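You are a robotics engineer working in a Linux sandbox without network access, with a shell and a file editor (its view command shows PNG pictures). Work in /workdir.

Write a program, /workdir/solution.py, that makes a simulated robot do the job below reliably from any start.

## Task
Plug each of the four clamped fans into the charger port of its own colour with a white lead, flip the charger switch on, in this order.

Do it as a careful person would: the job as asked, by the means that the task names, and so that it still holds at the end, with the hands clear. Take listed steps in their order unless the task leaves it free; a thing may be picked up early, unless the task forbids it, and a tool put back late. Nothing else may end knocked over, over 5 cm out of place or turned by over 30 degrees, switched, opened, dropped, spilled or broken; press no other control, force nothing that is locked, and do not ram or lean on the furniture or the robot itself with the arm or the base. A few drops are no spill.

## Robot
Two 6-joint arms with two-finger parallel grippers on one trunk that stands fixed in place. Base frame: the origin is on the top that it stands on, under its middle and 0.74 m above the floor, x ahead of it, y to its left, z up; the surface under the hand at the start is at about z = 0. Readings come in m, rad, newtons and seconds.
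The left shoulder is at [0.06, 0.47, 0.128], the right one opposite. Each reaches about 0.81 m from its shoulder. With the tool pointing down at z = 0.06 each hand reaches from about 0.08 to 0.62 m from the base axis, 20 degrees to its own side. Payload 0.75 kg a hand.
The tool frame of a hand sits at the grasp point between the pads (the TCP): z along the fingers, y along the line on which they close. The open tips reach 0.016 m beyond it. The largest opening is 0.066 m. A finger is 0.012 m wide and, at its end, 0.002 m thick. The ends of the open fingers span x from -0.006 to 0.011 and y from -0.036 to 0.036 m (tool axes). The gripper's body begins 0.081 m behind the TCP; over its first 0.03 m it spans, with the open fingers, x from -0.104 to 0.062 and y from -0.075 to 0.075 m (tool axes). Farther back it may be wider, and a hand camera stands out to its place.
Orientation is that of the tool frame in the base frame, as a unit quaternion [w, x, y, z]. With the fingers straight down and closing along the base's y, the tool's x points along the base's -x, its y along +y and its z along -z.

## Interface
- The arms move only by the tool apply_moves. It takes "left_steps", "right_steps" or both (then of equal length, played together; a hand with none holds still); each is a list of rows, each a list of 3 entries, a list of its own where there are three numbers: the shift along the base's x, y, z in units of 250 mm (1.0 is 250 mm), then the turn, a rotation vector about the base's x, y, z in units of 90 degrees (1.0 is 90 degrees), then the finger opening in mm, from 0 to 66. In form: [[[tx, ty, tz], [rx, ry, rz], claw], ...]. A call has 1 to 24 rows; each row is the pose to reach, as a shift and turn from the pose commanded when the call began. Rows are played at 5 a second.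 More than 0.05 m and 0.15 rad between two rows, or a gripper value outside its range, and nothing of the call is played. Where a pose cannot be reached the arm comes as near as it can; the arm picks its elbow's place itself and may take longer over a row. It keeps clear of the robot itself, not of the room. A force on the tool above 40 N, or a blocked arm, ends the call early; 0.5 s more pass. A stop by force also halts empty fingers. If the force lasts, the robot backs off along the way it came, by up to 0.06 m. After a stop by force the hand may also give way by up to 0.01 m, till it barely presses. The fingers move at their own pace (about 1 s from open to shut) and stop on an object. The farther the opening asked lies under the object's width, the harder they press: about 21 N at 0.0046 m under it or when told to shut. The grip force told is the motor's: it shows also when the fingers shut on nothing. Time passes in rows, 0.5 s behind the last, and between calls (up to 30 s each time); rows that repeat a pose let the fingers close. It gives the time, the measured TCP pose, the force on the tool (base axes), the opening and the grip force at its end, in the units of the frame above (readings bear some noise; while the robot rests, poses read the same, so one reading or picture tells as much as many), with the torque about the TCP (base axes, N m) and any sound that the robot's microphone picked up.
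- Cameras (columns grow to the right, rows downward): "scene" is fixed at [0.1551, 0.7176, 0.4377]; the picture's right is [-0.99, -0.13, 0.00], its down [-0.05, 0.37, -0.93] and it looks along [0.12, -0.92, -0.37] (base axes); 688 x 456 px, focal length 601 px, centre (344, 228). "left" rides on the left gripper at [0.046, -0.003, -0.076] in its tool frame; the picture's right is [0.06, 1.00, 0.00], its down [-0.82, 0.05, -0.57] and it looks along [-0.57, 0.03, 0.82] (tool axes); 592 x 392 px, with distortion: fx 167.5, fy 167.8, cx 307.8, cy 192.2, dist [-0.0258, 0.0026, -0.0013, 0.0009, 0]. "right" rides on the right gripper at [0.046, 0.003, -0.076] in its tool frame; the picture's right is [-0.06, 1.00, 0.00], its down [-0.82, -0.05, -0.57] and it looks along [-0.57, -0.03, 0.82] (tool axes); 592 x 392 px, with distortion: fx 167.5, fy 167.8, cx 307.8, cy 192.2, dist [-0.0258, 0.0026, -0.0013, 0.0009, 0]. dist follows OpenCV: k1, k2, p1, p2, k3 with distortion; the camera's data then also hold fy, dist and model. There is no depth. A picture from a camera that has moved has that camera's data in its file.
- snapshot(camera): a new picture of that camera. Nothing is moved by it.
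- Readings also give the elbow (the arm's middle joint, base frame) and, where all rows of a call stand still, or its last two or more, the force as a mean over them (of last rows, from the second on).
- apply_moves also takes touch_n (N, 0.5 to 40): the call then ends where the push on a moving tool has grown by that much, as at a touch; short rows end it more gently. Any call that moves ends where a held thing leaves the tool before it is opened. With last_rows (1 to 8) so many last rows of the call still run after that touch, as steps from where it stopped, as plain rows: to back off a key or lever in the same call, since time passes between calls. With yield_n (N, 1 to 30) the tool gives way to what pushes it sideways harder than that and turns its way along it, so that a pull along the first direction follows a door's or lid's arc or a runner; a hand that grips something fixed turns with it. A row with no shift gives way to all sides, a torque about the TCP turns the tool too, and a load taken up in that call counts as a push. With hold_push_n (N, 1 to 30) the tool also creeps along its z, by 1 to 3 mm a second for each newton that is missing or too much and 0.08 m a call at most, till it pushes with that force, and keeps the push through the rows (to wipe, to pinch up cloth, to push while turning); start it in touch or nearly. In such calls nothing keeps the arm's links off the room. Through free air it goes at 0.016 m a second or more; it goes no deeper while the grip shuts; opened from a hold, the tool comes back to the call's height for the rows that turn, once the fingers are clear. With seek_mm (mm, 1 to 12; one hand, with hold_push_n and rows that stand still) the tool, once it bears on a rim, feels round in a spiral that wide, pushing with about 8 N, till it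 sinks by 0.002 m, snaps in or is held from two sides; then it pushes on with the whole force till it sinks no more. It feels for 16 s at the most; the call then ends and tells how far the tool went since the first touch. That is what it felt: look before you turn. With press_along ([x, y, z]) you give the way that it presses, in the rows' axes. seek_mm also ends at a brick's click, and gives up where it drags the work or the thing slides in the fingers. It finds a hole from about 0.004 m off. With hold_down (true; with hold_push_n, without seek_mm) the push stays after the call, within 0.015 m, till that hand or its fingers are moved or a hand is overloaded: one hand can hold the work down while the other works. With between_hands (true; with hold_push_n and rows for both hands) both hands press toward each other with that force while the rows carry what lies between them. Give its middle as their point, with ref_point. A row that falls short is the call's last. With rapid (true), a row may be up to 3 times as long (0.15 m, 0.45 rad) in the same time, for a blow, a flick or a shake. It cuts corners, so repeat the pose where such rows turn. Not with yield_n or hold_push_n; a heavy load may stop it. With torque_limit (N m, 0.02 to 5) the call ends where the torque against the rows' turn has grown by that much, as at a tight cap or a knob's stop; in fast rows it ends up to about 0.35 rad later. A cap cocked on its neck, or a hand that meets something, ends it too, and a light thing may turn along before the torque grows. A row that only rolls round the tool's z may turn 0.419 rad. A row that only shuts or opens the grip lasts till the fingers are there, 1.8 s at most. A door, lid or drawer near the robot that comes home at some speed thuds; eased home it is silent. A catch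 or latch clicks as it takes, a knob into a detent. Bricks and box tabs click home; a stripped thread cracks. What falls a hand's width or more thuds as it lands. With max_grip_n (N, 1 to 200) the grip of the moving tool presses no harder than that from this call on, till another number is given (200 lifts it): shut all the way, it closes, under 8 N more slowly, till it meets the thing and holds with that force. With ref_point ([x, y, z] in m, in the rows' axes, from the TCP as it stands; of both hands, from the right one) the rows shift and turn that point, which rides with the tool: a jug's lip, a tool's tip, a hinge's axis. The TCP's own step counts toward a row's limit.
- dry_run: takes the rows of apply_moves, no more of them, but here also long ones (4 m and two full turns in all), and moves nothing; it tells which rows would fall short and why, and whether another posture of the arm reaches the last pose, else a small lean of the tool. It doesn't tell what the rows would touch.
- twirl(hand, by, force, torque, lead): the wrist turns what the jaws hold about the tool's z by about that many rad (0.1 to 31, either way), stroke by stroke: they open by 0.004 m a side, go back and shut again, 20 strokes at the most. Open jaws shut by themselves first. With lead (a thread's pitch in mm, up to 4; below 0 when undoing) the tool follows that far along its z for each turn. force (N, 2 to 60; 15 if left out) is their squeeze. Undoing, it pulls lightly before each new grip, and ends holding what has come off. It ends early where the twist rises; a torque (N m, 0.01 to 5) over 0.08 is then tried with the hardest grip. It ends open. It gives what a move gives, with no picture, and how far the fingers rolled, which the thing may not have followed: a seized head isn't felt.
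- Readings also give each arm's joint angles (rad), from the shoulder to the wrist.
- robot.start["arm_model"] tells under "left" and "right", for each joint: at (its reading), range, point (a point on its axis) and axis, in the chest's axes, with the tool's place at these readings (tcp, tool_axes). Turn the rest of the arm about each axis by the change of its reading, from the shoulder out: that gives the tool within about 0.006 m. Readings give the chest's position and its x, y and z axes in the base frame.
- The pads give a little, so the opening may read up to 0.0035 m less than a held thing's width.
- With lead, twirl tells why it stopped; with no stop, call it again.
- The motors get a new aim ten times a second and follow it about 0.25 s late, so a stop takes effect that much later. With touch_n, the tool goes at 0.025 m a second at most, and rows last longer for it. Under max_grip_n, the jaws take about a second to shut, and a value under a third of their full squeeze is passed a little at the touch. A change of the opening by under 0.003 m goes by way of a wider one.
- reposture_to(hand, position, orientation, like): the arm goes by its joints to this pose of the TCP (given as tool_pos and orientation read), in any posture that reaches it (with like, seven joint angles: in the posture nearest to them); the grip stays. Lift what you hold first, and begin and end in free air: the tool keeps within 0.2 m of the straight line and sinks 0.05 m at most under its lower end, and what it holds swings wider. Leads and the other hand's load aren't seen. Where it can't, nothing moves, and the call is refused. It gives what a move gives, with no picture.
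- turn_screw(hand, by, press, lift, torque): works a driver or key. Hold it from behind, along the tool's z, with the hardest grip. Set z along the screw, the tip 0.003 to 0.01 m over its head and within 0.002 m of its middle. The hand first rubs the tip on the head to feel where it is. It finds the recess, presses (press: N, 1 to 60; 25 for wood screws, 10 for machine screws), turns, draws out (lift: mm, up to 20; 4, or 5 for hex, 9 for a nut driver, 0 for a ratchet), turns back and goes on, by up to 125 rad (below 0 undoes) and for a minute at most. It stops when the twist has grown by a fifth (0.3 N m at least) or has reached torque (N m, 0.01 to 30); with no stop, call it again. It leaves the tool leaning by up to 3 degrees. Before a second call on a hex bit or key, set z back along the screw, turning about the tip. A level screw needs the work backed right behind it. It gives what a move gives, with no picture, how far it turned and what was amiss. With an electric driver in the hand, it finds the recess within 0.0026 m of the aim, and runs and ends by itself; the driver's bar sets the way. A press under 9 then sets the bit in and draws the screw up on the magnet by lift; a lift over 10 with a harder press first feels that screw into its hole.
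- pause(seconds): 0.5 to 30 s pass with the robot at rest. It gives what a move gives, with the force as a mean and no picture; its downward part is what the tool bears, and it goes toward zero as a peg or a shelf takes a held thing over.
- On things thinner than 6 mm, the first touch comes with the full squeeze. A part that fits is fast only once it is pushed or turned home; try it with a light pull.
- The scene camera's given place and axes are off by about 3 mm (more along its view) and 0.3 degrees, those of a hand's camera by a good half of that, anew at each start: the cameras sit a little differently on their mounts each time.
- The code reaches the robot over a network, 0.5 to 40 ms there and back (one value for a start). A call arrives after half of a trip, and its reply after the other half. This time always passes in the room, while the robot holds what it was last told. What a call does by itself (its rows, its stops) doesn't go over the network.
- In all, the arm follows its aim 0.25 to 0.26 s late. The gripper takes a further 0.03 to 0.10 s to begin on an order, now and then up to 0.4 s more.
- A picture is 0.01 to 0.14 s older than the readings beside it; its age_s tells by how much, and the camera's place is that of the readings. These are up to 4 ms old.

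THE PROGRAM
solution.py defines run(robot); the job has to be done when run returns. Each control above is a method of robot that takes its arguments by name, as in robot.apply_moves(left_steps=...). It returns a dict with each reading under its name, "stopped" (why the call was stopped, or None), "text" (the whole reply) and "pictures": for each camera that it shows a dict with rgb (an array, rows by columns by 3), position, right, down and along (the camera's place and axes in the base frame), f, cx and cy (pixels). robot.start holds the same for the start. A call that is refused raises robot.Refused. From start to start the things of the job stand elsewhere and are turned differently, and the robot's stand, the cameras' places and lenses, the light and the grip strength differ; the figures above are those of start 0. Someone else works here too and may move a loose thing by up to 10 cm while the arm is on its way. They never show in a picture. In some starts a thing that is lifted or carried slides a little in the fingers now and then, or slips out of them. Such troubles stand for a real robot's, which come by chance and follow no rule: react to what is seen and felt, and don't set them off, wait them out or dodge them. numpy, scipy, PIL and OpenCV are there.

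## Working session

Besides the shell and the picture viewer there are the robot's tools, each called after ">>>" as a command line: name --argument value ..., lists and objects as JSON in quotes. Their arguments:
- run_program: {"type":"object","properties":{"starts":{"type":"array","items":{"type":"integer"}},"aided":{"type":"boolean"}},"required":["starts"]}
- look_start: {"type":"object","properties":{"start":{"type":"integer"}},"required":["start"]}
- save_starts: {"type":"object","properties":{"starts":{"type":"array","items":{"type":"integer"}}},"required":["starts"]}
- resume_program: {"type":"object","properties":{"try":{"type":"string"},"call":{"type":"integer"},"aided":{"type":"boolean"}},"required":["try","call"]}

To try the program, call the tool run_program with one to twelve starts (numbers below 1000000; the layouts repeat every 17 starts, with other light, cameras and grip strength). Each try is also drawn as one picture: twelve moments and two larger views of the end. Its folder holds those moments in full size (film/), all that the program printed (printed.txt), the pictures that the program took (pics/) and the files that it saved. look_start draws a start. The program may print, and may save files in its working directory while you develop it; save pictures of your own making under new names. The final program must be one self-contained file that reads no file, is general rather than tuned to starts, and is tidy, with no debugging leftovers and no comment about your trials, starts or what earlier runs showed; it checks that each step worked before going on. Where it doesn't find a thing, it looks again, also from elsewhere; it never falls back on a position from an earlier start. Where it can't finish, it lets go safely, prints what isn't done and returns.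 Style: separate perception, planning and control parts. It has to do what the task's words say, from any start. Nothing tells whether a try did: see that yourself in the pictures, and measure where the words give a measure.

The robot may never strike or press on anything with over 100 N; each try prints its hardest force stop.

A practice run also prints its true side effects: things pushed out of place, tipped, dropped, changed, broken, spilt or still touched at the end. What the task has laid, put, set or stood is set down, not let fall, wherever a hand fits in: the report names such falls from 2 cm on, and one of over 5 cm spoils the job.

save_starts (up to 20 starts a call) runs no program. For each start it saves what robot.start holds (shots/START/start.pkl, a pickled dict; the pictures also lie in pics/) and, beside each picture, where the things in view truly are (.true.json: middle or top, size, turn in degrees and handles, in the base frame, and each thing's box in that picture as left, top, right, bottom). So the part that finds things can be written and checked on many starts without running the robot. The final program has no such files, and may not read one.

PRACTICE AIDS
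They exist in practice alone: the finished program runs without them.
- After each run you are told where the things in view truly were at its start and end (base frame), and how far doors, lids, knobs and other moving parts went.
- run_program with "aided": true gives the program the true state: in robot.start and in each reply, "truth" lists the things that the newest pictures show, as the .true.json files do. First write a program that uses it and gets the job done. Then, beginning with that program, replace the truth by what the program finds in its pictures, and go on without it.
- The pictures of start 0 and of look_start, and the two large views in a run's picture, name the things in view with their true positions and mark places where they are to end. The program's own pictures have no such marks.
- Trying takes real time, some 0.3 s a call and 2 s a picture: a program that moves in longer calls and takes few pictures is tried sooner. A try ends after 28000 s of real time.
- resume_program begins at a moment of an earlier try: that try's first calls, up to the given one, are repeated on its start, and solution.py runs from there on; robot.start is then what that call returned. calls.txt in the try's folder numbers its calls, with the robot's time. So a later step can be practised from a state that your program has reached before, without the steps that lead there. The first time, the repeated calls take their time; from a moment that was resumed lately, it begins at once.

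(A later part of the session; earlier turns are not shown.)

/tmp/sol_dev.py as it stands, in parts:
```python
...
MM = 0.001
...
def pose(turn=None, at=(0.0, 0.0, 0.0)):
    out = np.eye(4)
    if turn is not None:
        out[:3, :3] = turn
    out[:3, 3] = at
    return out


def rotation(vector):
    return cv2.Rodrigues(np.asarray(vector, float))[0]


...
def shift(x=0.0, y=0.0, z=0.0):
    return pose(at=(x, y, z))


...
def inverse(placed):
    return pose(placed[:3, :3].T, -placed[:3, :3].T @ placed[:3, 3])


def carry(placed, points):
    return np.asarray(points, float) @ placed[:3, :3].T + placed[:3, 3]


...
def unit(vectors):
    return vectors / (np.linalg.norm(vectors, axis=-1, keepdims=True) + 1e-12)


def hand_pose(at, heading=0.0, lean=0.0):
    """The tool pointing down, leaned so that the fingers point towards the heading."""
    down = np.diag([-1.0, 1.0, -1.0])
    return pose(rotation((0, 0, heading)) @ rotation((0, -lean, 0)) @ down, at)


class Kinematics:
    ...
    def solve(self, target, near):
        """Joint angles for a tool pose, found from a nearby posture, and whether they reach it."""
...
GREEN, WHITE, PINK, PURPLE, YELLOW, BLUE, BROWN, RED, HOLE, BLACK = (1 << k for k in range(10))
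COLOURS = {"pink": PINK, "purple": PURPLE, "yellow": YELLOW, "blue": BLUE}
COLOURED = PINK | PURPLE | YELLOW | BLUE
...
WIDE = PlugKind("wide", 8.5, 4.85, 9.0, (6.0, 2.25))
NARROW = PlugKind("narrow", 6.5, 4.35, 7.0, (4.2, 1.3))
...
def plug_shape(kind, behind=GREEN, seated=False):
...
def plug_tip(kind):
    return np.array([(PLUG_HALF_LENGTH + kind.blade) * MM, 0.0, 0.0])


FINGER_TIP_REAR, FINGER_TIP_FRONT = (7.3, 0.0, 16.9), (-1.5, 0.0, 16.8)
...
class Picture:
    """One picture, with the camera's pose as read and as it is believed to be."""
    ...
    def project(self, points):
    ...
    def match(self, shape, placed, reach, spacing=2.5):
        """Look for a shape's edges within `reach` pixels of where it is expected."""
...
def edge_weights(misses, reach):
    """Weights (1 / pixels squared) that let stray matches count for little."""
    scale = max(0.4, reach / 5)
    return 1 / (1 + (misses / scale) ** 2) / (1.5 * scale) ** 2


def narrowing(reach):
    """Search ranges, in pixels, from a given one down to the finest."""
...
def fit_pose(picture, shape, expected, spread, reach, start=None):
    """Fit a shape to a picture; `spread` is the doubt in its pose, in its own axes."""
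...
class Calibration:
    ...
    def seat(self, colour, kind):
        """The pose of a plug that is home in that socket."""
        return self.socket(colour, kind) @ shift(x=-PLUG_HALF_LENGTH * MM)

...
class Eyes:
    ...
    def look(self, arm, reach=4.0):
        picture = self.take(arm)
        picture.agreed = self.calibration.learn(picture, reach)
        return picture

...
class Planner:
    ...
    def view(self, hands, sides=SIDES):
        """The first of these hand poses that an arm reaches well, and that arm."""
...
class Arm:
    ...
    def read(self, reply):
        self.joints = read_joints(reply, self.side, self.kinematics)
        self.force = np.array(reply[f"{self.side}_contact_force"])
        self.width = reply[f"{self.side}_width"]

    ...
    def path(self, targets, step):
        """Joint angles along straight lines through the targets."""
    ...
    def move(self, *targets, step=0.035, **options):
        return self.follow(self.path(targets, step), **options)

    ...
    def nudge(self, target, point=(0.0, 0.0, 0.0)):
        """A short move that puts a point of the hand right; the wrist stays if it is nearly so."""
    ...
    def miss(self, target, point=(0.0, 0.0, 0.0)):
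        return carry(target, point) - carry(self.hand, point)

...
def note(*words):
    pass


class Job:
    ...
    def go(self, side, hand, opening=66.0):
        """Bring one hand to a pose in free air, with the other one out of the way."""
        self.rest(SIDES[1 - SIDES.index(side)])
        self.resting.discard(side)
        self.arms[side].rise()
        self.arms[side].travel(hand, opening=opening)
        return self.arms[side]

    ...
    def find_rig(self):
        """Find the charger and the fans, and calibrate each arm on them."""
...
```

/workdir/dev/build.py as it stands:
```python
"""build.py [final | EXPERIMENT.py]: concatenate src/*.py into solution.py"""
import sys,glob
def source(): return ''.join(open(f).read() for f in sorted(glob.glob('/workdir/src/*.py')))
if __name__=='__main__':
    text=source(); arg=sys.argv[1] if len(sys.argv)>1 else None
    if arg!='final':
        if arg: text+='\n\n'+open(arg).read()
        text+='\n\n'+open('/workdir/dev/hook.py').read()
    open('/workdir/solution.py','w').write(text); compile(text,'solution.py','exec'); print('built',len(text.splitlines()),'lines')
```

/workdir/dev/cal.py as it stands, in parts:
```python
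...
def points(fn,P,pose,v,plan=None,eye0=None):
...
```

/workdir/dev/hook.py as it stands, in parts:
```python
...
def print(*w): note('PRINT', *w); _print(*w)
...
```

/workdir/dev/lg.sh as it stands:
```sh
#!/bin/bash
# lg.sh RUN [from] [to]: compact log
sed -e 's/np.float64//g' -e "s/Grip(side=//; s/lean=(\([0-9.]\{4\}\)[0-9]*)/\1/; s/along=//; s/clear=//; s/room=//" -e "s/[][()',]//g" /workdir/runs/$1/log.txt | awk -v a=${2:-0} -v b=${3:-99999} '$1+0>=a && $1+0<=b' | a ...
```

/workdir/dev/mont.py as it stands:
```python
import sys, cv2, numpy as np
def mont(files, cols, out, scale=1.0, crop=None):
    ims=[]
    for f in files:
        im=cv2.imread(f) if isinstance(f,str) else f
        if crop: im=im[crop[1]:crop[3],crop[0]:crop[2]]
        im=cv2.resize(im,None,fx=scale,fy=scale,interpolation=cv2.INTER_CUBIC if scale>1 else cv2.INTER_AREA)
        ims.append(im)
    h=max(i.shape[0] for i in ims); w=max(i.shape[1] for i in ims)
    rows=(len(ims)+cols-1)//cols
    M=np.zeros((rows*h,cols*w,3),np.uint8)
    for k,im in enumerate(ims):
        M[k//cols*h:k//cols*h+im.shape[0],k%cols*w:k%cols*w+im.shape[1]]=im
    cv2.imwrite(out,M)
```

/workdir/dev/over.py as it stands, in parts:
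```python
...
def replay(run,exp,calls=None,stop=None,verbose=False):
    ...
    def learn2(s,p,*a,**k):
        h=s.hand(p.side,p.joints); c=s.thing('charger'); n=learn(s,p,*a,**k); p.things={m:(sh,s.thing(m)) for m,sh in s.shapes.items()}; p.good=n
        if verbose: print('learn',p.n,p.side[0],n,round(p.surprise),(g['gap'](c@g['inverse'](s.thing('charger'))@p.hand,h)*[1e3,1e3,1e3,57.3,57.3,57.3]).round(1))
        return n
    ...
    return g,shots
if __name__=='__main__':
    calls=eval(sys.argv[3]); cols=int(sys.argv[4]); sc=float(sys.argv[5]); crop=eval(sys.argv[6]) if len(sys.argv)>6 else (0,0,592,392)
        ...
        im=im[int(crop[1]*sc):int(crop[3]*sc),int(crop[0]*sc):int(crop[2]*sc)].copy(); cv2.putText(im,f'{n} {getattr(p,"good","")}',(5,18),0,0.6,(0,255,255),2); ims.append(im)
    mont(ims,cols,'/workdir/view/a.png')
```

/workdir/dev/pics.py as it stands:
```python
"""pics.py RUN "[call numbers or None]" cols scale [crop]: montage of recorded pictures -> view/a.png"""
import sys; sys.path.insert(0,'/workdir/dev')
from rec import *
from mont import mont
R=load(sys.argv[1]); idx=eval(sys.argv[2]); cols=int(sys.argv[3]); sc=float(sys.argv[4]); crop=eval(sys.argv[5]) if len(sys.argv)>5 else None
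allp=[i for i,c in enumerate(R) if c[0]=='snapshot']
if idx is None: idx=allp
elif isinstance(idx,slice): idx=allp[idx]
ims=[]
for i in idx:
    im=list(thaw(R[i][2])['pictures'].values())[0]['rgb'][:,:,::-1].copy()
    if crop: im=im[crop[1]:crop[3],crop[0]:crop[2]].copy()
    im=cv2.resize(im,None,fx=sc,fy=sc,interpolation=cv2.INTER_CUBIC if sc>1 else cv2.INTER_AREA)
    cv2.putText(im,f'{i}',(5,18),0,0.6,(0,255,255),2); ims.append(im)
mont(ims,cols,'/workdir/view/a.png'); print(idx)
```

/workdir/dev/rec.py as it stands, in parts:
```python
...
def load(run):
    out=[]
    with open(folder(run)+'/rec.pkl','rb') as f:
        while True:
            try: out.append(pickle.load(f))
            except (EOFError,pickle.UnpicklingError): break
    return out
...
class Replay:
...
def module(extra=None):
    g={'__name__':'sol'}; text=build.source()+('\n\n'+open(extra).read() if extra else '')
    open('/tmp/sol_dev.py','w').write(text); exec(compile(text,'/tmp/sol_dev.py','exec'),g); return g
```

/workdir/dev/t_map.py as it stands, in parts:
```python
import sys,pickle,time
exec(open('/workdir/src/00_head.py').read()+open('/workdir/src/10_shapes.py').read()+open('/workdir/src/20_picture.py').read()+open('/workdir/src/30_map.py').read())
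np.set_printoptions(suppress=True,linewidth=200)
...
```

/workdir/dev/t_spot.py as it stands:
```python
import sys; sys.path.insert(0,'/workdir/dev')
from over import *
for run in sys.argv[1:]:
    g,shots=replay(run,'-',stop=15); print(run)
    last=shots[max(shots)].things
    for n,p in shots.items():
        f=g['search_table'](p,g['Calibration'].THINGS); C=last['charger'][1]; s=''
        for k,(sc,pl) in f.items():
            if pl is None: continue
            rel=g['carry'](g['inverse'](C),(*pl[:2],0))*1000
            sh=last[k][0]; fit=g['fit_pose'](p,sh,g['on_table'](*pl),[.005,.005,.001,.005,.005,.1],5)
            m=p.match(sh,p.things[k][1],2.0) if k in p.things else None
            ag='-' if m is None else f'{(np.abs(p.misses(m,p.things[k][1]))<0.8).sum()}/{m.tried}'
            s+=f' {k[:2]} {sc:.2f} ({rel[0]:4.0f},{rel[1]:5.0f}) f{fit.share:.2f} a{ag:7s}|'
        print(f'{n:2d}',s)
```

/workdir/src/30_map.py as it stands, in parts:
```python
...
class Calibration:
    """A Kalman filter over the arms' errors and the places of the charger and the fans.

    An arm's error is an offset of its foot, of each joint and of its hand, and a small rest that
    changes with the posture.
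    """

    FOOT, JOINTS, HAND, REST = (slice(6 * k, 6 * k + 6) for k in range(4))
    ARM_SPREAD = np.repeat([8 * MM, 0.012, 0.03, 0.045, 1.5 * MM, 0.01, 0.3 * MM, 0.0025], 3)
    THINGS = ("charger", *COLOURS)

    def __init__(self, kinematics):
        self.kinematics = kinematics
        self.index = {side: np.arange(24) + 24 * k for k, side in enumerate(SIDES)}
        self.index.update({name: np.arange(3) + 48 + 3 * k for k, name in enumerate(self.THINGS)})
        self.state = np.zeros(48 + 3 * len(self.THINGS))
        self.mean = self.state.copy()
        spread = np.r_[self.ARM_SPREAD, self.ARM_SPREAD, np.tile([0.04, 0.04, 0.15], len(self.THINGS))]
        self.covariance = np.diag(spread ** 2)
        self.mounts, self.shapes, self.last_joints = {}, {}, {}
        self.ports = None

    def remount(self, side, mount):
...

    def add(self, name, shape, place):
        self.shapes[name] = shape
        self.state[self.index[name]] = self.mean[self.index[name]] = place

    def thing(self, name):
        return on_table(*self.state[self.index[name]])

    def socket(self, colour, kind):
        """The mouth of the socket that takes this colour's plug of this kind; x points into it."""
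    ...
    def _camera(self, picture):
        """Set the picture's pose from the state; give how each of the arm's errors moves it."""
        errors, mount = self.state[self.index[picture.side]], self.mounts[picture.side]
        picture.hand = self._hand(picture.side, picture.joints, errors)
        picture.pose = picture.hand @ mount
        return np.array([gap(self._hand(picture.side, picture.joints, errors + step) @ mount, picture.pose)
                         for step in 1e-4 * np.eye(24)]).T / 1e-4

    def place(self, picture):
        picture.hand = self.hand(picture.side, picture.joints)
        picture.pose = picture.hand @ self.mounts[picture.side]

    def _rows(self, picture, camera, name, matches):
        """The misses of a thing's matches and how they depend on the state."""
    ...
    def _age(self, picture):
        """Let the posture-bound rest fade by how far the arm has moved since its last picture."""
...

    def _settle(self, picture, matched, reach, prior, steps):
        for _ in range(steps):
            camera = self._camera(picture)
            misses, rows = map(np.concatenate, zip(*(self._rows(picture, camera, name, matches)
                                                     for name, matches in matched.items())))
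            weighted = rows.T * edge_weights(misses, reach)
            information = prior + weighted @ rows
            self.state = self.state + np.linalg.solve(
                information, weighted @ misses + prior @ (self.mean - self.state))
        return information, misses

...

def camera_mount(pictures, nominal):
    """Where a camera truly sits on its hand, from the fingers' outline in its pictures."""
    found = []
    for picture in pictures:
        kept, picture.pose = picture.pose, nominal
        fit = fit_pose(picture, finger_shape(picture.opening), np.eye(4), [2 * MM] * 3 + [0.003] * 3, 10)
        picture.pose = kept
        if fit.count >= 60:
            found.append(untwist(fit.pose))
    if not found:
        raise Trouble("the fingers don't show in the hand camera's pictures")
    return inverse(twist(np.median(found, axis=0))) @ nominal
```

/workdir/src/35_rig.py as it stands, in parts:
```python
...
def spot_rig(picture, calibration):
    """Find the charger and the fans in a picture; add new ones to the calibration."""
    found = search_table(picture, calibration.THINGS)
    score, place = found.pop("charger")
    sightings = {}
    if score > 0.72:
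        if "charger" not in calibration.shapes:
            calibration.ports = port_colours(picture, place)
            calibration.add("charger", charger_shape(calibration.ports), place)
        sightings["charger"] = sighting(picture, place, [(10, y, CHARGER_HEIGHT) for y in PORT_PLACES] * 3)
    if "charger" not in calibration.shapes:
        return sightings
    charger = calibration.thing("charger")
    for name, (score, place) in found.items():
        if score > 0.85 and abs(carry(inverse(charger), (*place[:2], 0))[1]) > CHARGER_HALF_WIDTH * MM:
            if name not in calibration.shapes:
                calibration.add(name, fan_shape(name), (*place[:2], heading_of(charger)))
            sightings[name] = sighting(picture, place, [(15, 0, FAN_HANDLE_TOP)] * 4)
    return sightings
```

```bash
cd /workdir && export OMP_NUM_THREADS=1 OPENBLAS_NUM_THREADS=1 && cat > exp/e3.py <<'E'
def run(robot):
    job = Job(robot)
    job.find_rig()
    cal = job.calibration
    rocker = cal.thing("charger") @ shift(0.0555, -0.063, 0.064)
    sh = cal.kinematics["right"].points[1]
    for heading, lean in ((0.0, 0.45), (0.9, 0.4), (0.0, 0.7)):
        v = job.planner.view([rocker @ hand_pose((-0.02 * np.cos(heading), -0.02 * np.sin(heading), 0.06), heading, lean)], ("right",))
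        if v:
            job.eyes.look(job.go(*v)); note("view", heading, lean)
    corner = np.array(FINGER_TIP_REAR) * MM
    lean = 0.45
    def at(h):
        hand = hand_pose((0, 0, 0), 0.0, lean)
        return cal.thing("charger") @ shift(0.0555 + 0.007, -0.063, 0.064 + h) @ shift(*-carry(hand, corner)) @ hand
    arm = job.go("right", at(0.03), opening=0.0)
    job.eyes.look(arm)
    arm.nudge(at(0.014), corner); job.eyes.look(arm)
    arm.nudge(at(0.008), corner)
    note("miss", arm.miss(at(0.008), corner) * 1000, arm.force)
    hand = arm.hand
    for travel in np.arange(2, 22, 2.0):
        reply = arm.move(shift(z=-travel * MM) @ hand, step=0.0016, learn=False)
        note("press", travel, (arm.miss(at(0), corner) * -1000).round(1), arm.force, [l for l in reply["text"].split("\n") if "heard" in l])
        if "heard" in reply["text"] or reply["stopped"]:
            break
    job.eyes.look(arm)
    arm.move(at(0.03), step=0.008)
    for heading, lean in ((0.0, 0.45), (0.9, 0.4), (0.0, 0.7)):
        v = job.planner.view([rocker @ hand_pose((-0.02 * np.cos(heading), -0.02 * np.sin(heading), 0.06), heading, lean)], ("right",))
        if v:
            job.eyes.look(job.go(*v)); note("view", heading, lean)
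E
python3 - <<'E'
import re
p='/workdir/src/30_map.py'; s=open(p).read()
old=s[s.index("    def _settle("):s.index("def camera_mount")]
new='''    def _settle(self, picture, groups, prior, steps):
        """Fit the state to groups of (thing, matches, reach). Give its information matrix."""
        for _ in range(steps):
            camera = self._camera(picture)
            information, pull = prior.copy(), prior @ (self.mean - self.state)
            for name, matches, reach in groups:
                misses, rows = self._rows(picture, camera, name, matches)
                weighted = rows.T * edge_weights(misses, reach)
                information += weighted @ rows
                pull += weighted @ misses
            self.state = self.state + np.linalg.solve(information, pull)
        return information

    def learn(self, picture, reach, sightings=None):
        """Take in a picture and set its pose. Give whether enough of its edges agreed.

        `sightings` are rough matches that tell which thing is which before the edges are sought.
        """
        self._age(picture)
        before, prior = self.state.copy(), np.linalg.inv(self.covariance)
        rough = [(name, matches, 25.0) for name, matches in (sightings or {}).items()]
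        self._settle(picture, rough, prior, 5 if rough else 0)
        for now in narrowing(reach):
            self.place(picture)
            edges = [(name, picture.match(shape, self.thing(name), now), now) for name, shape in self.shapes.items()]
            information = self._settle(picture, edges + rough, prior, 2)
        self.place(picture)
        good = {name: (np.abs(picture.misses(matches, self.thing(name))) < 0.8).sum() for name, matches, _ in edges}
        picture.surprise = (self.state - self.mean) @ prior @ (self.state - self.mean)
        picture.good = sum(good.values())
        if picture.good < max(25, 0.55 * sum(len(matches.points) for _, matches, _ in edges)) or picture.surprise > 120:
            self.state = before
            self.place(picture)
            return False
        self.mean, self.covariance = self.state.copy(), np.linalg.inv(information)
        self.confirmed |= {name for name, matches, _ in edges if good[name] > max(35, 0.35 * matches.tried)}
        return True


'''
s=s.replace(old,new)
s=s.replace('''        self.ports = None
''','''        self.confirmed = set()
        self.ports = None
''')
s=s.replace('''    def add(self, name, shape, place):
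        self.shapes[name] = shape
        self.state[self.index[name]] = self.mean[self.index[name]] = place
''','''    def add(self, name, shape, place):
        """Begin, or begin anew, to follow a thing from a rough place."""
        index = self.index[name]
        self.shapes[name] = shape
        self.state[index] = self.mean[index] = place
        self.covariance[index, :] = self.covariance[:, index] = 0.0
        self.covariance[index, index] = self.THING_SPREAD ** 2
''')
s=s.replace('''    THINGS = ("charger", *COLOURS)
''','''    THING_SPREAD = np.array([0.04, 0.04, 0.15])
    THINGS = ("charger", *COLOURS)
''').replace("np.tile([0.04, 0.04, 0.15], len(self.THINGS))","np.tile(self.THING_SPREAD, len(self.THINGS))")
open(p,'w').write(s)
p='/workdir/src/35_rig.py'; s=open(p).read()
s=s.replace('''            if name not in calibration.shapes:
                calibration.add(name, fan''','''            if name not in calibration.confirmed:
                calibration.add(name, fan''')
open(p,'w').write(s)
p='/workdir/dev/over.py'; s=open(p).read()
s=s.replace("; p.good=n\n","\n").replace("p.side[0],n,round","p.side[0],n,p.good,round")
open(p,'w').write(s)
E
python3 dev/t_spot.py 010_start1 | cut -c1-220; python3 dev/build.py exp/e3.py
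```

```text
end
010_start1
 3  ch 0.92 (  -2,    9) f0.85 a267/307| pi 0.98 (   4, -143) f0.49 a61/120 | pu 0.95 (  -1,  255) f0.54 a70/146 | ye 0.98 (   0,  165) f0.33 a5/99   | bl 0.97 (   6, -238) f0.44 a53/123 |
 5  ch 0.92 (  -2,    3) f0.76 a306/409| pi 0.98 (   1, -156) f0.57 a84/140 | pu 0.57 ( 189,  375) f0.00 a0/62   | ye 0.87 (   4,  148) f0.20 a44/142 | bl 0.99 (   1, -249) f0.61 a89/141 |
 7  ch 0.94 (  -2,    3) f0.80 a303/373| pi 0.98 (   3, -149) f0.44 a59/144 | pu 0.97 (   3,  249) f0.53 a86/165 | ye 0.99 (   1,  155) f0.33 a52/156 | bl 0.95 (   2, -243) f0.44 a62/149 |
10  ch 0.73 (  -5,    3) f0.67 a227/319| pi 0.85 (   4, -141) f0.32 a40/141 | pu 0.98 (   6,  255) f0.56 a67/118 | ye 0.99 (   3,  165) f0.44 a54/122 | bl 0.90 (   5, -242) f0.32 a41/122 |
12  ch 0.70 (   1,  -48) f0.04 a259/401| pi 0.84 (   4, -138) f0.17 a51/168 | pu 1.00 (   3,  255) f0.57 a83/135 | ye 1.01 (   3,  162) f0.46 a67/136 | bl 0.59 ( 132, -260) f0.03 a10/95  |
14  ch 0.74 (  -7,   -1) f0.73 a310/390| pi 0.89 (   4, -144) f0.26 a61/163 | pu 0.99 (   3,  249) f0.56 a77/148 | ye 0.99 (   3,  156) f0.47 a69/140 | bl 0.94 (   7, -247) f0.50 a82/172 |
built 1672 lines
```

>>> run_program --starts '[0]'

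```text
start 0: the program ran to its end; ended at 29 s after 17 calls; force stops 0; side effects: none; picture: runs/011_start0/film.png
truly, at the start (base frame, m): charging lead middle [0.244, 0.113, 0.002]; wide plug middle [0.351, 0.098, 0.005], turned -74.0 degrees; narrow plug middle [0.325, 0.184, 0.005], turned -74.0 degrees; charging lead middle [0.21, -0.088, 0.002]; wide plug middle [0.304, -0.143, 0.005], turned -96.0 degrees; narrow plug middle [0.312, -0.053, 0.005], turned -96.0 degrees; charging lead middle [0.313, -0.236, 0.002]; wide plug middle [0.384, -0.154, 0.005], turned -65.0 degrees; narrow plug middle [0.421, -0.236, 0.005], turned -65.0 degrees; charging lead middle [0.243, -0.387, 0.002]; wide plug middle [0.317, -0.307, 0.005], turned -67.0 degrees; narrow plug middle [0.35, -0.391, 0.005], turned -67.0 degrees; charger switch middle [0.503, -0.143, 0.064], turned to -0.0 degrees (shut 0.0, open 24.0); control board middle [0.263, 0.345, 0.032], turned -90.0 degrees; blue key middle [0.353, 0.35, 0.006], turned -90.0 degrees
truly, at the end (base frame, m): charging lead middle [0.244, 0.113, 0.002]; wide plug middle [0.351, 0.098, 0.005], turned -74.0 degrees; narrow plug middle [0.325, 0.184, 0.005], turned -74.0 degrees; charging lead middle [0.21, -0.088, 0.002]; wide plug middle [0.304, -0.143, 0.005], turned -96.0 degrees; narrow plug middle [0.312, -0.053, 0.005], turned -96.0 degrees; charging lead middle [0.313, -0.236, 0.002]; wide plug middle [0.384, -0.154, 0.005], turned -65.0 degrees; narrow plug middle [0.421, -0.236, 0.005], turned -65.0 degrees; charging lead middle [0.243, -0.387, 0.002]; charger switch middle [0.503, -0.143, 0.064], turned to -0.0 degrees (shut 0.0, open 24.0); electric cross screwdriver middle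 [0.492, 0.443, 0.159], turned -90.0 degrees; electric cross screwdriver shaft middle [0.493, 0.443, 0.055], turned to 0.0 degrees (shut 0.0, open 360.0)
truly, parts that move: charger switch turns from 0 (shut) to 24 (open) degrees: -0 at the start, -0 to -0 on the way, -0 at the end; electric cross screwdriver shaft turns from 0 (shut) to 360 (open) degrees: 0 at the start, 0 to 0 on the way, 0 at the end
Traceback (most recent call last):
  File "solution.py", line 1670, in run
    try: _inner(r)
         ~~~~~~^^^
  File "solution.py", line 1616, in run
    job.eyes.look(job.go(*v)); note("view", heading, lean)
    ~~~~~~~~~~~~~^^^^^^^^^^^^
  File "solution.py", line 977, in look
    picture.agreed = self.calibration.learn(picture, reach)
                     ~~~~~~~~~~~~~~~~~~~~~~^^^^^^^^^^^^^^^^
  File "solution.py", line 633, in learn
    self._settle(picture, rough, prior, 5 if rough else 0)
    ~~~~~~~~~~~~^^^^^^^^^^^^^^^^^^^^^^^^^^^^^^^^^^^^^^^^^^
  File "solution.py", line 623, in _settle
    return information
           ^^^^^^^^^^^
UnboundLocalError: cannot access local variable 'information' where it is not associated with a value

calls 17 real s 24 cpu 6
```

```bash
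cd /workdir && export OMP_NUM_THREADS=1 OPENBLAS_NUM_THREADS=1 && python3 - <<'E'
p='/workdir/src/30_map.py'; s=open(p).read()
s=s.replace("        self._settle(picture, rough, prior, 5 if rough else 0)\n","        if rough:\n            self._settle(picture, rough, prior, 5)\n")
open(p,'w').write(s)
E
python3 dev/build.py exp/e3.py; cat > dev/t_col.py <<'E'
import sys; sys.path.insert(0,'/workdir/dev')
from over import *
calls=eval(sys.argv[2]); crop=eval(sys.argv[3]); sc=float(sys.argv[4])
g,shots=replay(sys.argv[1],'-',stop=max(calls)+1); ims=[]
pal={'GREEN':(0,100,0),'BLACK':(40,40,40),'WHITE':(255,255,255),'BROWN':(20,60,120),'PINK':(200,120,255),'PURPLE':(255,60,150),'YELLOW':(0,255,255),'BLUE':(255,180,0),'RED':(0,0,255)}
for n in calls:
    p=shots[n]; a=np.clip(p.image,0,255).astype(np.uint8)[:,:,::-1]; b=np.full_like(a,128)
    for k,c in pal.items(): b[p.colours&g[k]>0]=c
    for im in (a,b): ims.append(cv2.resize(im[crop[1]:crop[3],crop[0]:crop[2]],None,fx=sc,fy=sc,interpolation=cv2.INTER_NEAREST))
mont(ims,2,'/workdir/view/a.png')
E
python3 dev/t_col.py 010_start1 "[3,14]" "(140,80,540,200)" 1.7
```

```text
built 1673 lines
end
```

View /workdir/view/a.png

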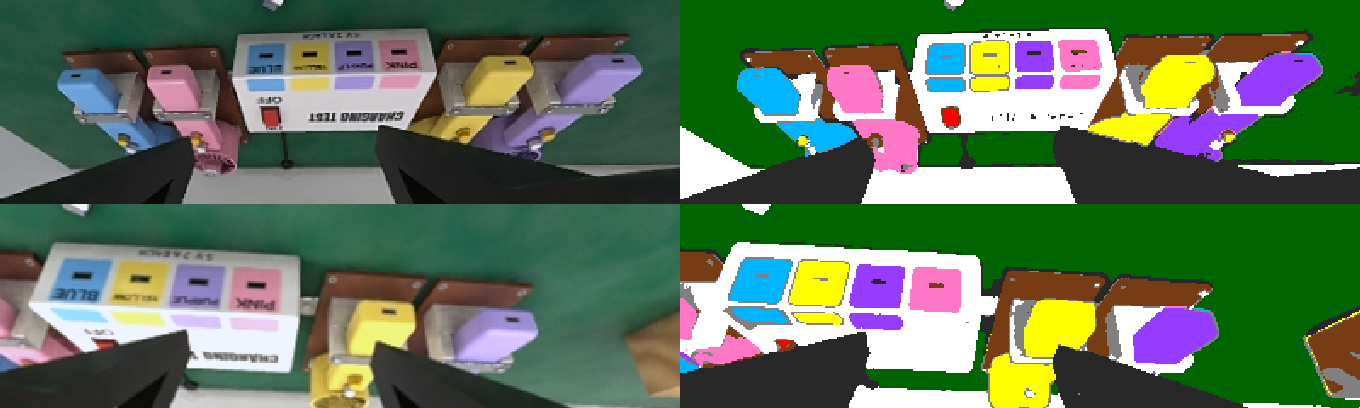

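>>> run_program --starts '[0]'

```text
start 0: the program ran to its end; ended at 55 s after 39 calls; force stops 0; side effects: none; picture: runs/012_start0/film.png
truly, at the start (base frame, m): charging lead middle [0.244, 0.113, 0.002]; wide plug middle [0.351, 0.098, 0.005], turned -74.0 degrees; narrow plug middle [0.325, 0.184, 0.005], turned -74.0 degrees; charging lead middle [0.21, -0.088, 0.002]; wide plug middle [0.304, -0.143, 0.005], turned -96.0 degrees; narrow plug middle [0.312, -0.053, 0.005], turned -96.0 degrees; charging lead middle [0.313, -0.236, 0.002]; wide plug middle [0.384, -0.154, 0.005], turned -65.0 degrees; narrow plug middle [0.421, -0.236, 0.005], turned -65.0 degrees; charging lead middle [0.243, -0.387, 0.002]; wide plug middle [0.317, -0.307, 0.005], turned -67.0 degrees; narrow plug middle [0.35, -0.391, 0.005], turned -67.0 degrees; charger switch middle [0.503, -0.143, 0.064], turned to -0.0 degrees (shut 0.0, open 24.0); control board middle [0.263, 0.345, 0.032], turned -90.0 degrees; blue key middle [0.353, 0.35, 0.006], turned -90.0 degrees
truly, at the end (base frame, m): charging lead middle [0.244, 0.113, 0.002]; wide plug middle [0.351, 0.098, 0.005], turned -74.0 degrees; narrow plug middle [0.325, 0.184, 0.005], turned -74.0 degrees; charging lead middle [0.21, -0.088, 0.002]; wide plug middle [0.304, -0.143, 0.005], turned -96.0 degrees; narrow plug middle [0.312, -0.053, 0.005], turned -96.0 degrees; charging lead middle [0.313, -0.236, 0.002]; wide plug middle [0.384, -0.154, 0.005], turned -65.0 degrees; narrow plug middle [0.421, -0.236, 0.005], turned -65.0 degrees; charging lead middle [0.243, -0.387, 0.002]; wide plug middle [0.317, -0.307, 0.005], turned -67.0 degrees; charger switch middle [0.504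, -0.143, 0.064], turned to 24.0 degrees (shut 0.0, open 24.0); electric cross screwdriver middle [0.492, 0.443, 0.159], turned -90.0 degrees; electric cross screwdriver shaft middle [0.493, 0.443, 0.055], turned to 0.0 degrees (shut 0.0, open 360.0)
truly, parts that move: charger switch turns from 0 (shut) to 24 (open) degrees: -0 at the start, -0 to 24 on the way, 24 at the end; electric cross screwdriver shaft turns from 0 (shut) to 360 (open) degrees: 0 at the start, 0 to 0 on the way, 0 at the end
calls 39 real s 50 cpu 8
```

```bash
cd /workdir && export OMP_NUM_THREADS=1 OPENBLAS_NUM_THREADS=1 && cat runs/012_start0/log.txt; python3 dev/pics.py 012_start0 "slice(6,99)" 3 2 "(200,80,420,220)"
```

```text
17 view 0.0 0.45
20 view 0.9 0.4
22 view 0.0 0.7
27 miss [ 0.05179403 -0.59169099  0.57475057] [-7.9 -7.1 -0.9]
28 press 2.0 [-0.5  0.5  5.2] [1.1 1.8 3.1] []
29 press 4.0 [-0.1  0.3  4.1] [-1.4 -0.3  5. ] []
30 press 6.0 [0.6 0.5 2.7] [-0.8  0.9  2.4] []
31 press 8.0 [1.3 0.3 1.9] [1.1 3.4 9.3] ['heard: click']
35 view 0.0 0.45
37 view 0.9 0.4
39 view 0.0 0.7
39 PRINT calls 39 real s 50 cpu 8
[17, 20, 22, 24, 26, 32, 35, 37, 39]
```

View /workdir/view/a.png

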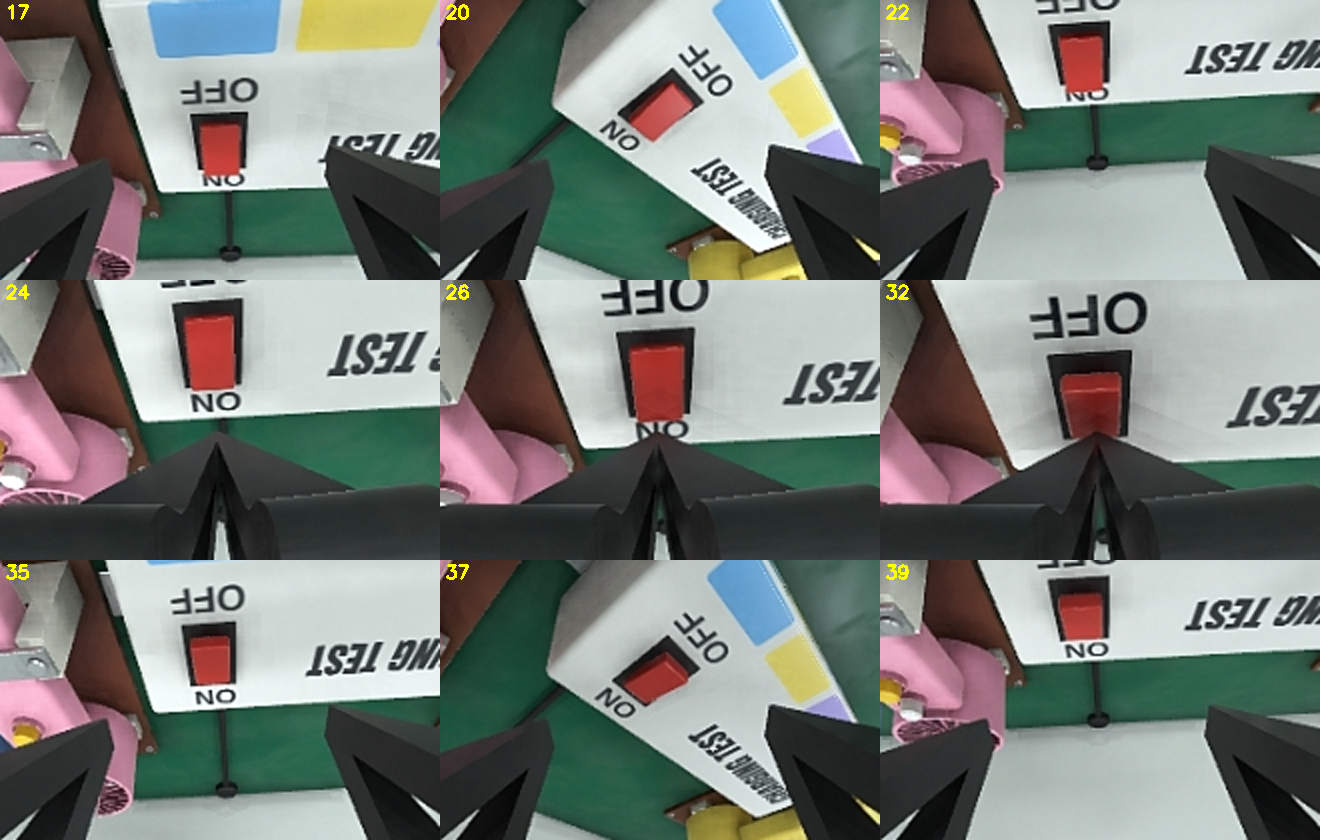

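```bash
cd /workdir && export OMP_NUM_THREADS=1 OPENBLAS_NUM_THREADS=1 && cat > dev/t_sw.py <<'E'
import sys; sys.path.insert(0,'/workdir/dev')
from over import *
from scipy.optimize import least_squares
g,shots=replay('012_start0','/workdir/exp/e3.py'); globals().update({k:v for k,v in g.items() if k not in('__name__',)})
S={17:-1,20:-1,22:-1,24:-1,26:-1,35:1,37:1,39:1}
def hull(p,v,s):
    x,y,z,hx,hy,lo,hi,t=v
    c=np.array([(a*hx,b*hy,h) for a in(-1,1) for b in(-1,1) for h in(lo,hi)])*MM
    T=p.things['charger'][1]@pose(rotation((0,s*t,0)),(x*MM,y*MM,z*MM))
    return cv2.convexHull(p.project(carry(T,c)).astype(np.float32))
cont={}
for n in S:
    p=shots[n]; im=p.image; red=np.clip((im[...,0]-im[...,1])/(im[...,0]+25),0,1); big=cv2.resize(red,None,fx=4,fy=4,interpolation=cv2.INTER_LINEAR)>0.35
    c=p.project(carry(p.things['charger'][1],(0.0555,-0.063,0.064)))*4
    cs=[k for k in cv2.findContours(big.astype(np.uint8),cv2.RETR_EXTERNAL,cv2.CHAIN_APPROX_NONE)[0] if cv2.pointPolygonTest(k,tuple(c),False)>0]
    cont[n]=(cs[0][::4,0]+0.5)/4-0.5
def res(v): return np.concatenate([[cv2.pointPolygonTest(h,(float(a),float(b)),True) for a,b in cont[n]] for n,s in S.items() for h in [hull(shots[n],v,s)]]+[[(v[2]-62)*0.5]])
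r=least_squares(res,[55.5,-63,62,11,7,-2,3,0.21],diff_step=1e-3,loss='soft_l1',f_scale=0.4); print(r.x.round(2),np.std(r.fun))
def frame(p,v):
    x,y,hx,hy,z=v
    c=np.array([(x+a*hx,y+b*hy,h) for a in(-1,1) for b in(-1,1) for h in(59.6,z)])*MM
    return cv2.convexHull(p.project(carry(p.things['charger'][1],c)).astype(np.float32))
for n in (35,37,39):
    p=shots[n]; big=cv2.resize(p.image[...,1],None,fx=4,fy=4,interpolation=cv2.INTER_LINEAR)<115
    c=p.project(carry(p.things['charger'][1],(0.0555,-0.063,0.064)))*4
    cs=[k for k in cv2.findContours(big.astype(np.uint8),cv2.RETR_LIST,cv2.CHAIN_APPROX_NONE)[0] if cv2.pointPolygonTest(k,tuple(c),False)>0]
    cont[n]=(min(cs,key=cv2.contourArea)[::4,0]+0.5)/4-0.5
r=least_squares(lambda v:np.concatenate([[cv2.pointPolygonTest(h,(float(a),float(b)),True) for a,b in cont[n]] for n in (35,37,39) for h in [frame(shots[n],v)]]),[55.5,-63,14,10,61],diff_step=1e-3,loss='cauchy',f_scale=0.4); print(r.x.round(2),np.std(r.fun))
E
python3 dev/t_sw.py
```

```text
[ 55.45 -63.06  64.68  12.16   7.68  -2.91   0.1    0.13] 0.4049471869321381
[ 55.47 -63.11  15.19  10.35  60.62] 0.2866624266492353
```

```bash
cd /workdir && export OMP_NUM_THREADS=1 OPENBLAS_NUM_THREADS=1 && python3 - <<'E'
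p='/workdir/dev/t_sw.py'; s=open(p).read()
s=s.replace("""    c=np.array([(a*hx,b*hy,h) for a in(-1,1) for b in(-1,1) for h in(lo,hi)])*MM
    T=p.things['charger'][1]@pose(rotation((0,s*t,0)),(x*MM,y*MM,z*MM))
""","""    R=rotation((0,s*0.2094,0)); c=np.array([(a*hx,b*hy,hi) for a in(-1,1) for b in(-1,1)])@R.T+(x,y,z)
    c=np.r_[c,c-R[:,2]*((c[:,2:]-60.6)/R[2,2])]*MM
    T=p.things['charger'][1]
""").replace("+[[(v[2]-62)*0.5]])",")")
open(p,'w').write(s)
E
python3 dev/t_sw.py
```

```text
[ 56.51 -63.02  57.94  12.13   7.72  -2.     6.29   0.21] 0.4975530955309758
[ 55.47 -63.11  15.19  10.35  60.62] 0.2866624266492353
```

```bash
cd /workdir && export OMP_NUM_THREADS=1 OPENBLAS_NUM_THREADS=1 && git init -q 2>/dev/null; cat > .gitignore <<'E'
runs/
shots/
pics/
view/
start0/
__pycache__/
*.pkl
E
git add -A >/dev/null 2>&1; git -c user.name=x -c user.email=x@x commit -qm "pipeline" ; cat > dev/t_held.py <<'E'
"""replay with the solution that ran; compare estimators of the held pose with the pose at the snap"""
import sys,os,pickle; sys.path.insert(0,'/workdir/dev')
from rec import *
run=sys.argv[1]
g=module(); rb=Replay(run); os.chdir('/tmp/rp'); out=[]; cur={}
h0=g['Eyes'].held_plug; l0=g['Eyes'].look; p0=g['Job'].push; pi0=g['Job'].plug_in
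def look(s,arm,*a): cur['pic']=l0(s,arm,*a); return cur['pic']
def held(s,arm,kind,h,*a):
    if a: cur['items']=[]; cur['grasp']=h
    r=h0(s,arm,kind,h,*a); p=cur['pic']; cur['items'].append((rb.n,p,r)); return r
def plug_in(s,arm,kind,h,colour): cur['colour']=colour; return pi0(s,arm,kind,h,colour)
def push(s,arm,kind,*a):
    ok=p0(s,arm,kind,*a)
    if ok: out.append(dict(kind=kind.name,colour=cur['colour'],grasp=cur['grasp'],items=[(n,p.__dict__,r) for n,p,r in cur['items']],true=g['inverse'](arm.hand)@s.calibration.seat(cur['colour'],kind)))
    return ok
g['Eyes'].held_plug=held; g['Eyes'].look=look; g['Job'].push=push; g['Job'].plug_in=plug_in
try: g['run'](rb)
except BaseException as e: print(e)
pickle.dump(out,open(f'/tmp/held_{run}.pkl','wb')); print(len(out))
E
(python3 dev/t_held.py 010_start0 & python3 dev/t_held.py 010_start12 & wait) | cut -c1-100
```

```text
8
Trying again: the fingers shut to 4.5 mm, which is not the wide plug
Trying again: the wide plug doesn't show between the fingers as it should
8bash: git: command not found
```

```bash
cd /workdir && rm -f .gitignore; mkdir -p bak && cp -r src bak/src_010 && export OMP_NUM_THREADS=1 OPENBLAS_NUM_THREADS=1 && cat > dev/t_held2.py <<'E'
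import sys,os,pickle,glob; sys.path.insert(0,'/workdir/dev')
from rec import *
g=module(); globals().update({k:v for k,v in g.items() if k!='__name__'})
def squared(h):
    x=unit(h[:3,0]*(1,0,1)); y=np.array([0,np.sign(h[1,1]),0.]); return pose(np.c_[x,y,np.cross(x,y)],h[:3,3]*(1,0,1))
E=[]
for f in sorted(glob.glob('/tmp/held_*.pkl')):
  for d in pickle.load(open(f,'rb')):
    kind=WIDE if d['kind']=='wide' else NARROW; err=lambda h:(carry(inverse(d['true'])@h,plug_tip(kind))-plug_tip(kind))*1000
    h=squared(d['grasp']); row=[err(h),err(d['items'][-1][2])]; sh=[]
    for k,(n,pd,r) in enumerate(d['items'][:3]):
        p=Picture.__new__(Picture); p.__dict__=pd; shape=plug_shape(kind,GREEN|BLACK|BROWN|COLOURED)
        fit=fit_pose(p,shape,p.hand@h,(1.2*MM if k==0 else .6*MM,.3*MM,.3*MM,.01,.01,.012),3.0); h=inverse(p.hand)@fit.pose; sh.append(round(float(fit.share),2))
    row.append(err(h)); E.append(np.array(row))
    print(d['colour'][:4],d['kind'][0],len(d['items']),*[x.round(1) for x in row],sh)
E=np.array(E); print(E.mean(0).round(2),E.std(0).round(2))
E
python3 dev/t_held2.py
```

```text
purp n 3 [-0.3 -0.4 -1.1] [ 1.  -0.6 -0.4] [ 0.6 -0.5 -1.5] [0.87, 0.86, 0.86]
purp w 3 [-0.8 -1.3 -1.7] [ 0.6 -1.3 -2.1] [ 0.1 -1.4 -2. ] [0.85, 0.89, 0.88]
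yell n 11 [-1.6 -0.8 -0.9] [ 0.1 -0.7 -1.1] [-1.9 -0.8 -1.5] [0.78, 0.76, 0.74]
yell w 3 [-1.4  0.9 -1.3] [ 0.1  0.4 -0. ] [-0.1  0.5 -1. ] [0.87, 0.79, 0.75]
pink n 3 [0.5 0.4 0.9] [ 0.3  0.4 -0.1] [0.3 0.5 0.6] [0.85, 0.88, 0.81]
pink w 3 [-0.3  1.1 -0.6] [ 0.6  0.8 -0. ] [ 0.3  0.9 -0.9] [0.88, 0.83, 0.77]
blue w 3 [-1.1  0.9  0.2] [-0.6  0.8 -0.3] [-0.8  0.8 -0. ] [0.88, 0.81, 0.87]
blue n 3 [-0.9  0.8 -1.1] [ 0.5  0.4 -0.4] [ 0.3  0.5 -1.1] [0.88, 0.91, 0.85]
pink n 3 [-0.6  0.5 -0.4] [0.1 0.4 0.3] [-0.1  0.5 -0.2] [0.73, 0.86, 0.78]
pink w 3 [ 0.4  0.8 -0.4] [-0.2  0.8 -0.4] [-0.6  0.8 -0.7] [0.89, 0.76, 0.76]
yell n 3 [-0.6 -0.6 -1.3] [ 2.5 -0.4 -0.6] [-0.3 -0.4 -1.6] [0.9, 0.87, 0.78]
yell w 3 [-1.8  0.8  0.2] [-1.4  0.5  0.5] [-1.7  0.5 -0.2] [0.89, 0.64, 0.68]
purp n 3 [-1.1 -0.6 -2.1] [ 1.1 -0.4 -0.9] [-0.2 -0.5 -2.6] [0.82, 0.81, 0.78]
purp w 3 [-0.6  0.7 -0.3] [-0.5  0.3 -0.5] [-0.3  0.2 -0.7] [0.9, 0.73, 0.83]
blue w 9 [-1.6  0.9  0.7] [-0.8  1.   1.8] [-1.2  0.9  0.7] [0.78, 0.76, 0.75]
blue n 5 [-1.   0.3 -0.2] [-1.3  0.2 -0.5] [-1.2  0.2 -0.4] [0.91, 0.88, 0.8]
[[-0.81  0.27 -0.6 ]
 [ 0.12  0.15 -0.3 ]
 [-0.42  0.17 -0.82]] [[0.65 0.72 0.8 ]
 [0.93 0.64 0.79]
 [0.72 0.65 0.87]]
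```

```bash
cd /workdir && W=200 dev/lg.sh 010_start12 305 420 | grep -v -e survey; python3 dev/joints.py 010_start12 right 345 362 | cut -c1-170
```

```text
305 push 8.5/20.8 SNAP
317 STEP blue wide right 0.20 -3 1.3 4.5 None
319 fit 0.73 -0.2 0.2 0.6 4.1 2.7 2.2
319 grip 0.0 right 0.20 -3 1.3 4.5
321 fit 0.79 -0.4 0.2 0.5 -5.4 6.8 -0.8
324 down -1. -1.2 -0.1 0.5 1.7 3.2
325 shut 0.0159 0.5 1.5 7.8
326 held 0.79 0.5 1.4 -0.4 6.4 7.6 -12.8 88
327 carried 0.0159 1.4 1.4 3. None
329 held 0.76 0.1 0. -0.1 -0.6 -16.9 2.6 210
332 held 0.76 0. -0. 0. 0.8 -18.5 0.5 270
334 aim -0.8 -1. -1. 
335 aim -0.6 0.3 0.6
336 push 0.9/15.2 | 1.6/15.8
340 held 0.79 0.1 0. 0. 0.1 -26.6 3.9 227
343 held 0.75 -0. -0. 0.2 1.3 -43.5 -2.1 259
345 aim -2.3 -0.3 -0.4
346 push -0.4/3.0 | -0.2/6.7 | 0.1/15.0
351 held 0.85 0.1 -0. 0.3 3.9 -90.1 1.3 254
354 held 0.72 -0. 0.1 0. 4. -34.4 6.2 280
356 aim -2.4 0.5 -2.4
357 push 0.5/2.8 | 0.6/6.3 | 0.8/15.1
362 held 0.83 -0.1 -0.1 -0.6 1.2 123.4 -9.6 273
365 held 0.69 -0. 0. 0. 2.1 23.1 4.1 269
367 aim 0.2 0.3 2.9
368 push 0.2/0.2 | 1.5/3.3 | 3.6/7.0 | 4.0/7.8 | 8.2/13.4 SNAP
384 STEP blue narrow right 0.20 -3 1.3 4.5 None
386 fit 0.88 0.1 -0.2 0.4 52.5 14.2 3.2
386 grip 0.0 right 0.20 -3 1.3 4.5
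388 fit 0.94 0.1 0.3 0.1 -6.7 14.9 -4.5
391 down 0.4 -1.4 0.3 1.5 1.2 2.7
392 shut 0.0122 -0.6 -0.3 3.8
393 held 0.91 -0.2 0.3 0.1 5.9 5.1 -5.2 64
394 carried 0.0122 -2.4 -1.1 1.9 None
396 held 0.89 0.3 0.1 0.4 2.7 -82.4 3.1 162
399 held 0.77 -0.2 0. 0.1 4.9 -13.6 0.8 132
401 aim -2.5 -0.8 -0.1
402 push 0.6/1.6 | 1.0/8.1 | 1.1/17.5
407 held 0.89 -0.3 -0. -0.4 1.4 85.7 -3.8 138
410 held 0.86 0. -0. -0.1 -0.5 23.5 -1.9 135
412 aim -1.4 0.6 -0.4
413 push 1.5/6.6 | 3.0/8.8 | 5.7/8.8 SNAP
420 PRINT calls 420 real s 691 cpu 98

345  3 daim   -2.2    8.7  -13.0    0.0    8.5   -0.0 | dq   -1.5    7.7  -10.0   -0.2    8.0   -0.0 | e    7.5  -19.7   33.4   -9.9  -18.0    7.3
346  5 daim   -5.9    8.9  -15.1    0.4    5.8   -6.8 | dq   -1.9   11.0  -15.8    4.1    8.3    0.0 | e   11.4  -17.7   32.7   -6.3  -15.5   14.2
347  6 daim   -4.4    6.8  -11.6   -3.3    4.5   -5.0 | dq   -0.4    6.8  -11.6    1.8   13.6   -3.0 | e   15.4  -17.6   32.7   -1.2   -6.4   16.2
348  8 daim   -4.3    6.9  -11.8    0.6   -8.8   -5.0 | dq   -0.4   11.0  -13.9    7.9    9.1   -5.0 | e   19.4  -13.5   30.6    6.1   11.5   16.2
349  9 daim   56.3  -94.2  119.0    7.0  -21.2   57.3 | dq   37.9  -54.0   97.1   -4.7  -35.6   43.0 | e    1.0   26.7    8.8   -5.7   -2.9    1.9
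350  4 daim  -16.0   -6.6    4.3  -11.8  -23.0   -8.6 | dq  -11.4   -9.1    6.1  -12.1  -20.2   -3.0 | e    5.5   24.2   10.6   -6.0   -0.0    7.5
352  3 daim  -37.2  103.2 -127.7   78.1  118.4  -74.0 | dq  -36.0   59.3 -105.9   77.4  103.0  -75.0 | e    6.7  -19.8   32.4   -6.7  -15.4    6.5
353  3 daim   -9.3   12.0  -18.0    0.0   10.1   -0.0 | dq  -10.9   11.2  -19.8    1.7   14.1   -4.0 | e    5.0  -20.6   30.6   -5.1  -11.4    2.5
355  3 daim   -9.6   25.0  -41.0   18.8   42.7  -20.7 | dq   -9.2   23.5  -35.6   15.3   33.9  -17.0 | e    5.5  -22.1   36.0   -8.5  -20.3    6.2
356  3 daim   -2.4    6.4  -13.7    0.0   12.2   -0.0 | dq   -0.4    6.8  -13.1   -0.2   12.9    0.0 | e    7.4  -21.8   36.6   -8.7  -19.5    6.2
357  5 daim   -5.4    9.8  -17.1   -0.0    7.4   -5.4 | dq   -3.1   10.2  -19.1    1.6   11.2   -4.0 | e    9.6  -21.3   34.6   -7.1  -15.8    7.7
358  5 daim   -4.1    7.4  -13.1   -4.5    5.6   -4.0 | dq   -0.9    8.6  -11.6    5.4   10.0   -5.0 | e   12.8  -20.1   36.0    2.8  -11.4    6.7
359  7 daim   -4.0    7.5  -13.2   -0.0   -7.8   -4.0 | dq    0.8   10.5  -16.6    1.6   15.7    0.0 | e   17.7  -17.1   32.6    4.4   12.1   10.7
360  9 daim   52.7 -102.9  131.7   13.9  -29.8   45.7 | dq   36.4  -60.2  113.9    2.2  -50.6   37.0 | e    1.3   25.6   14.8   -7.4   -8.7    2.0
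361  4 daim  -17.6  -13.9  -28.9  -12.9   -5.1  -11.9 | dq  -16.6  -15.5  -14.1   -8.8   -3.3  -14.0 | e    2.3   24.0   29.7   -3.3   -6.9   -0.1
```

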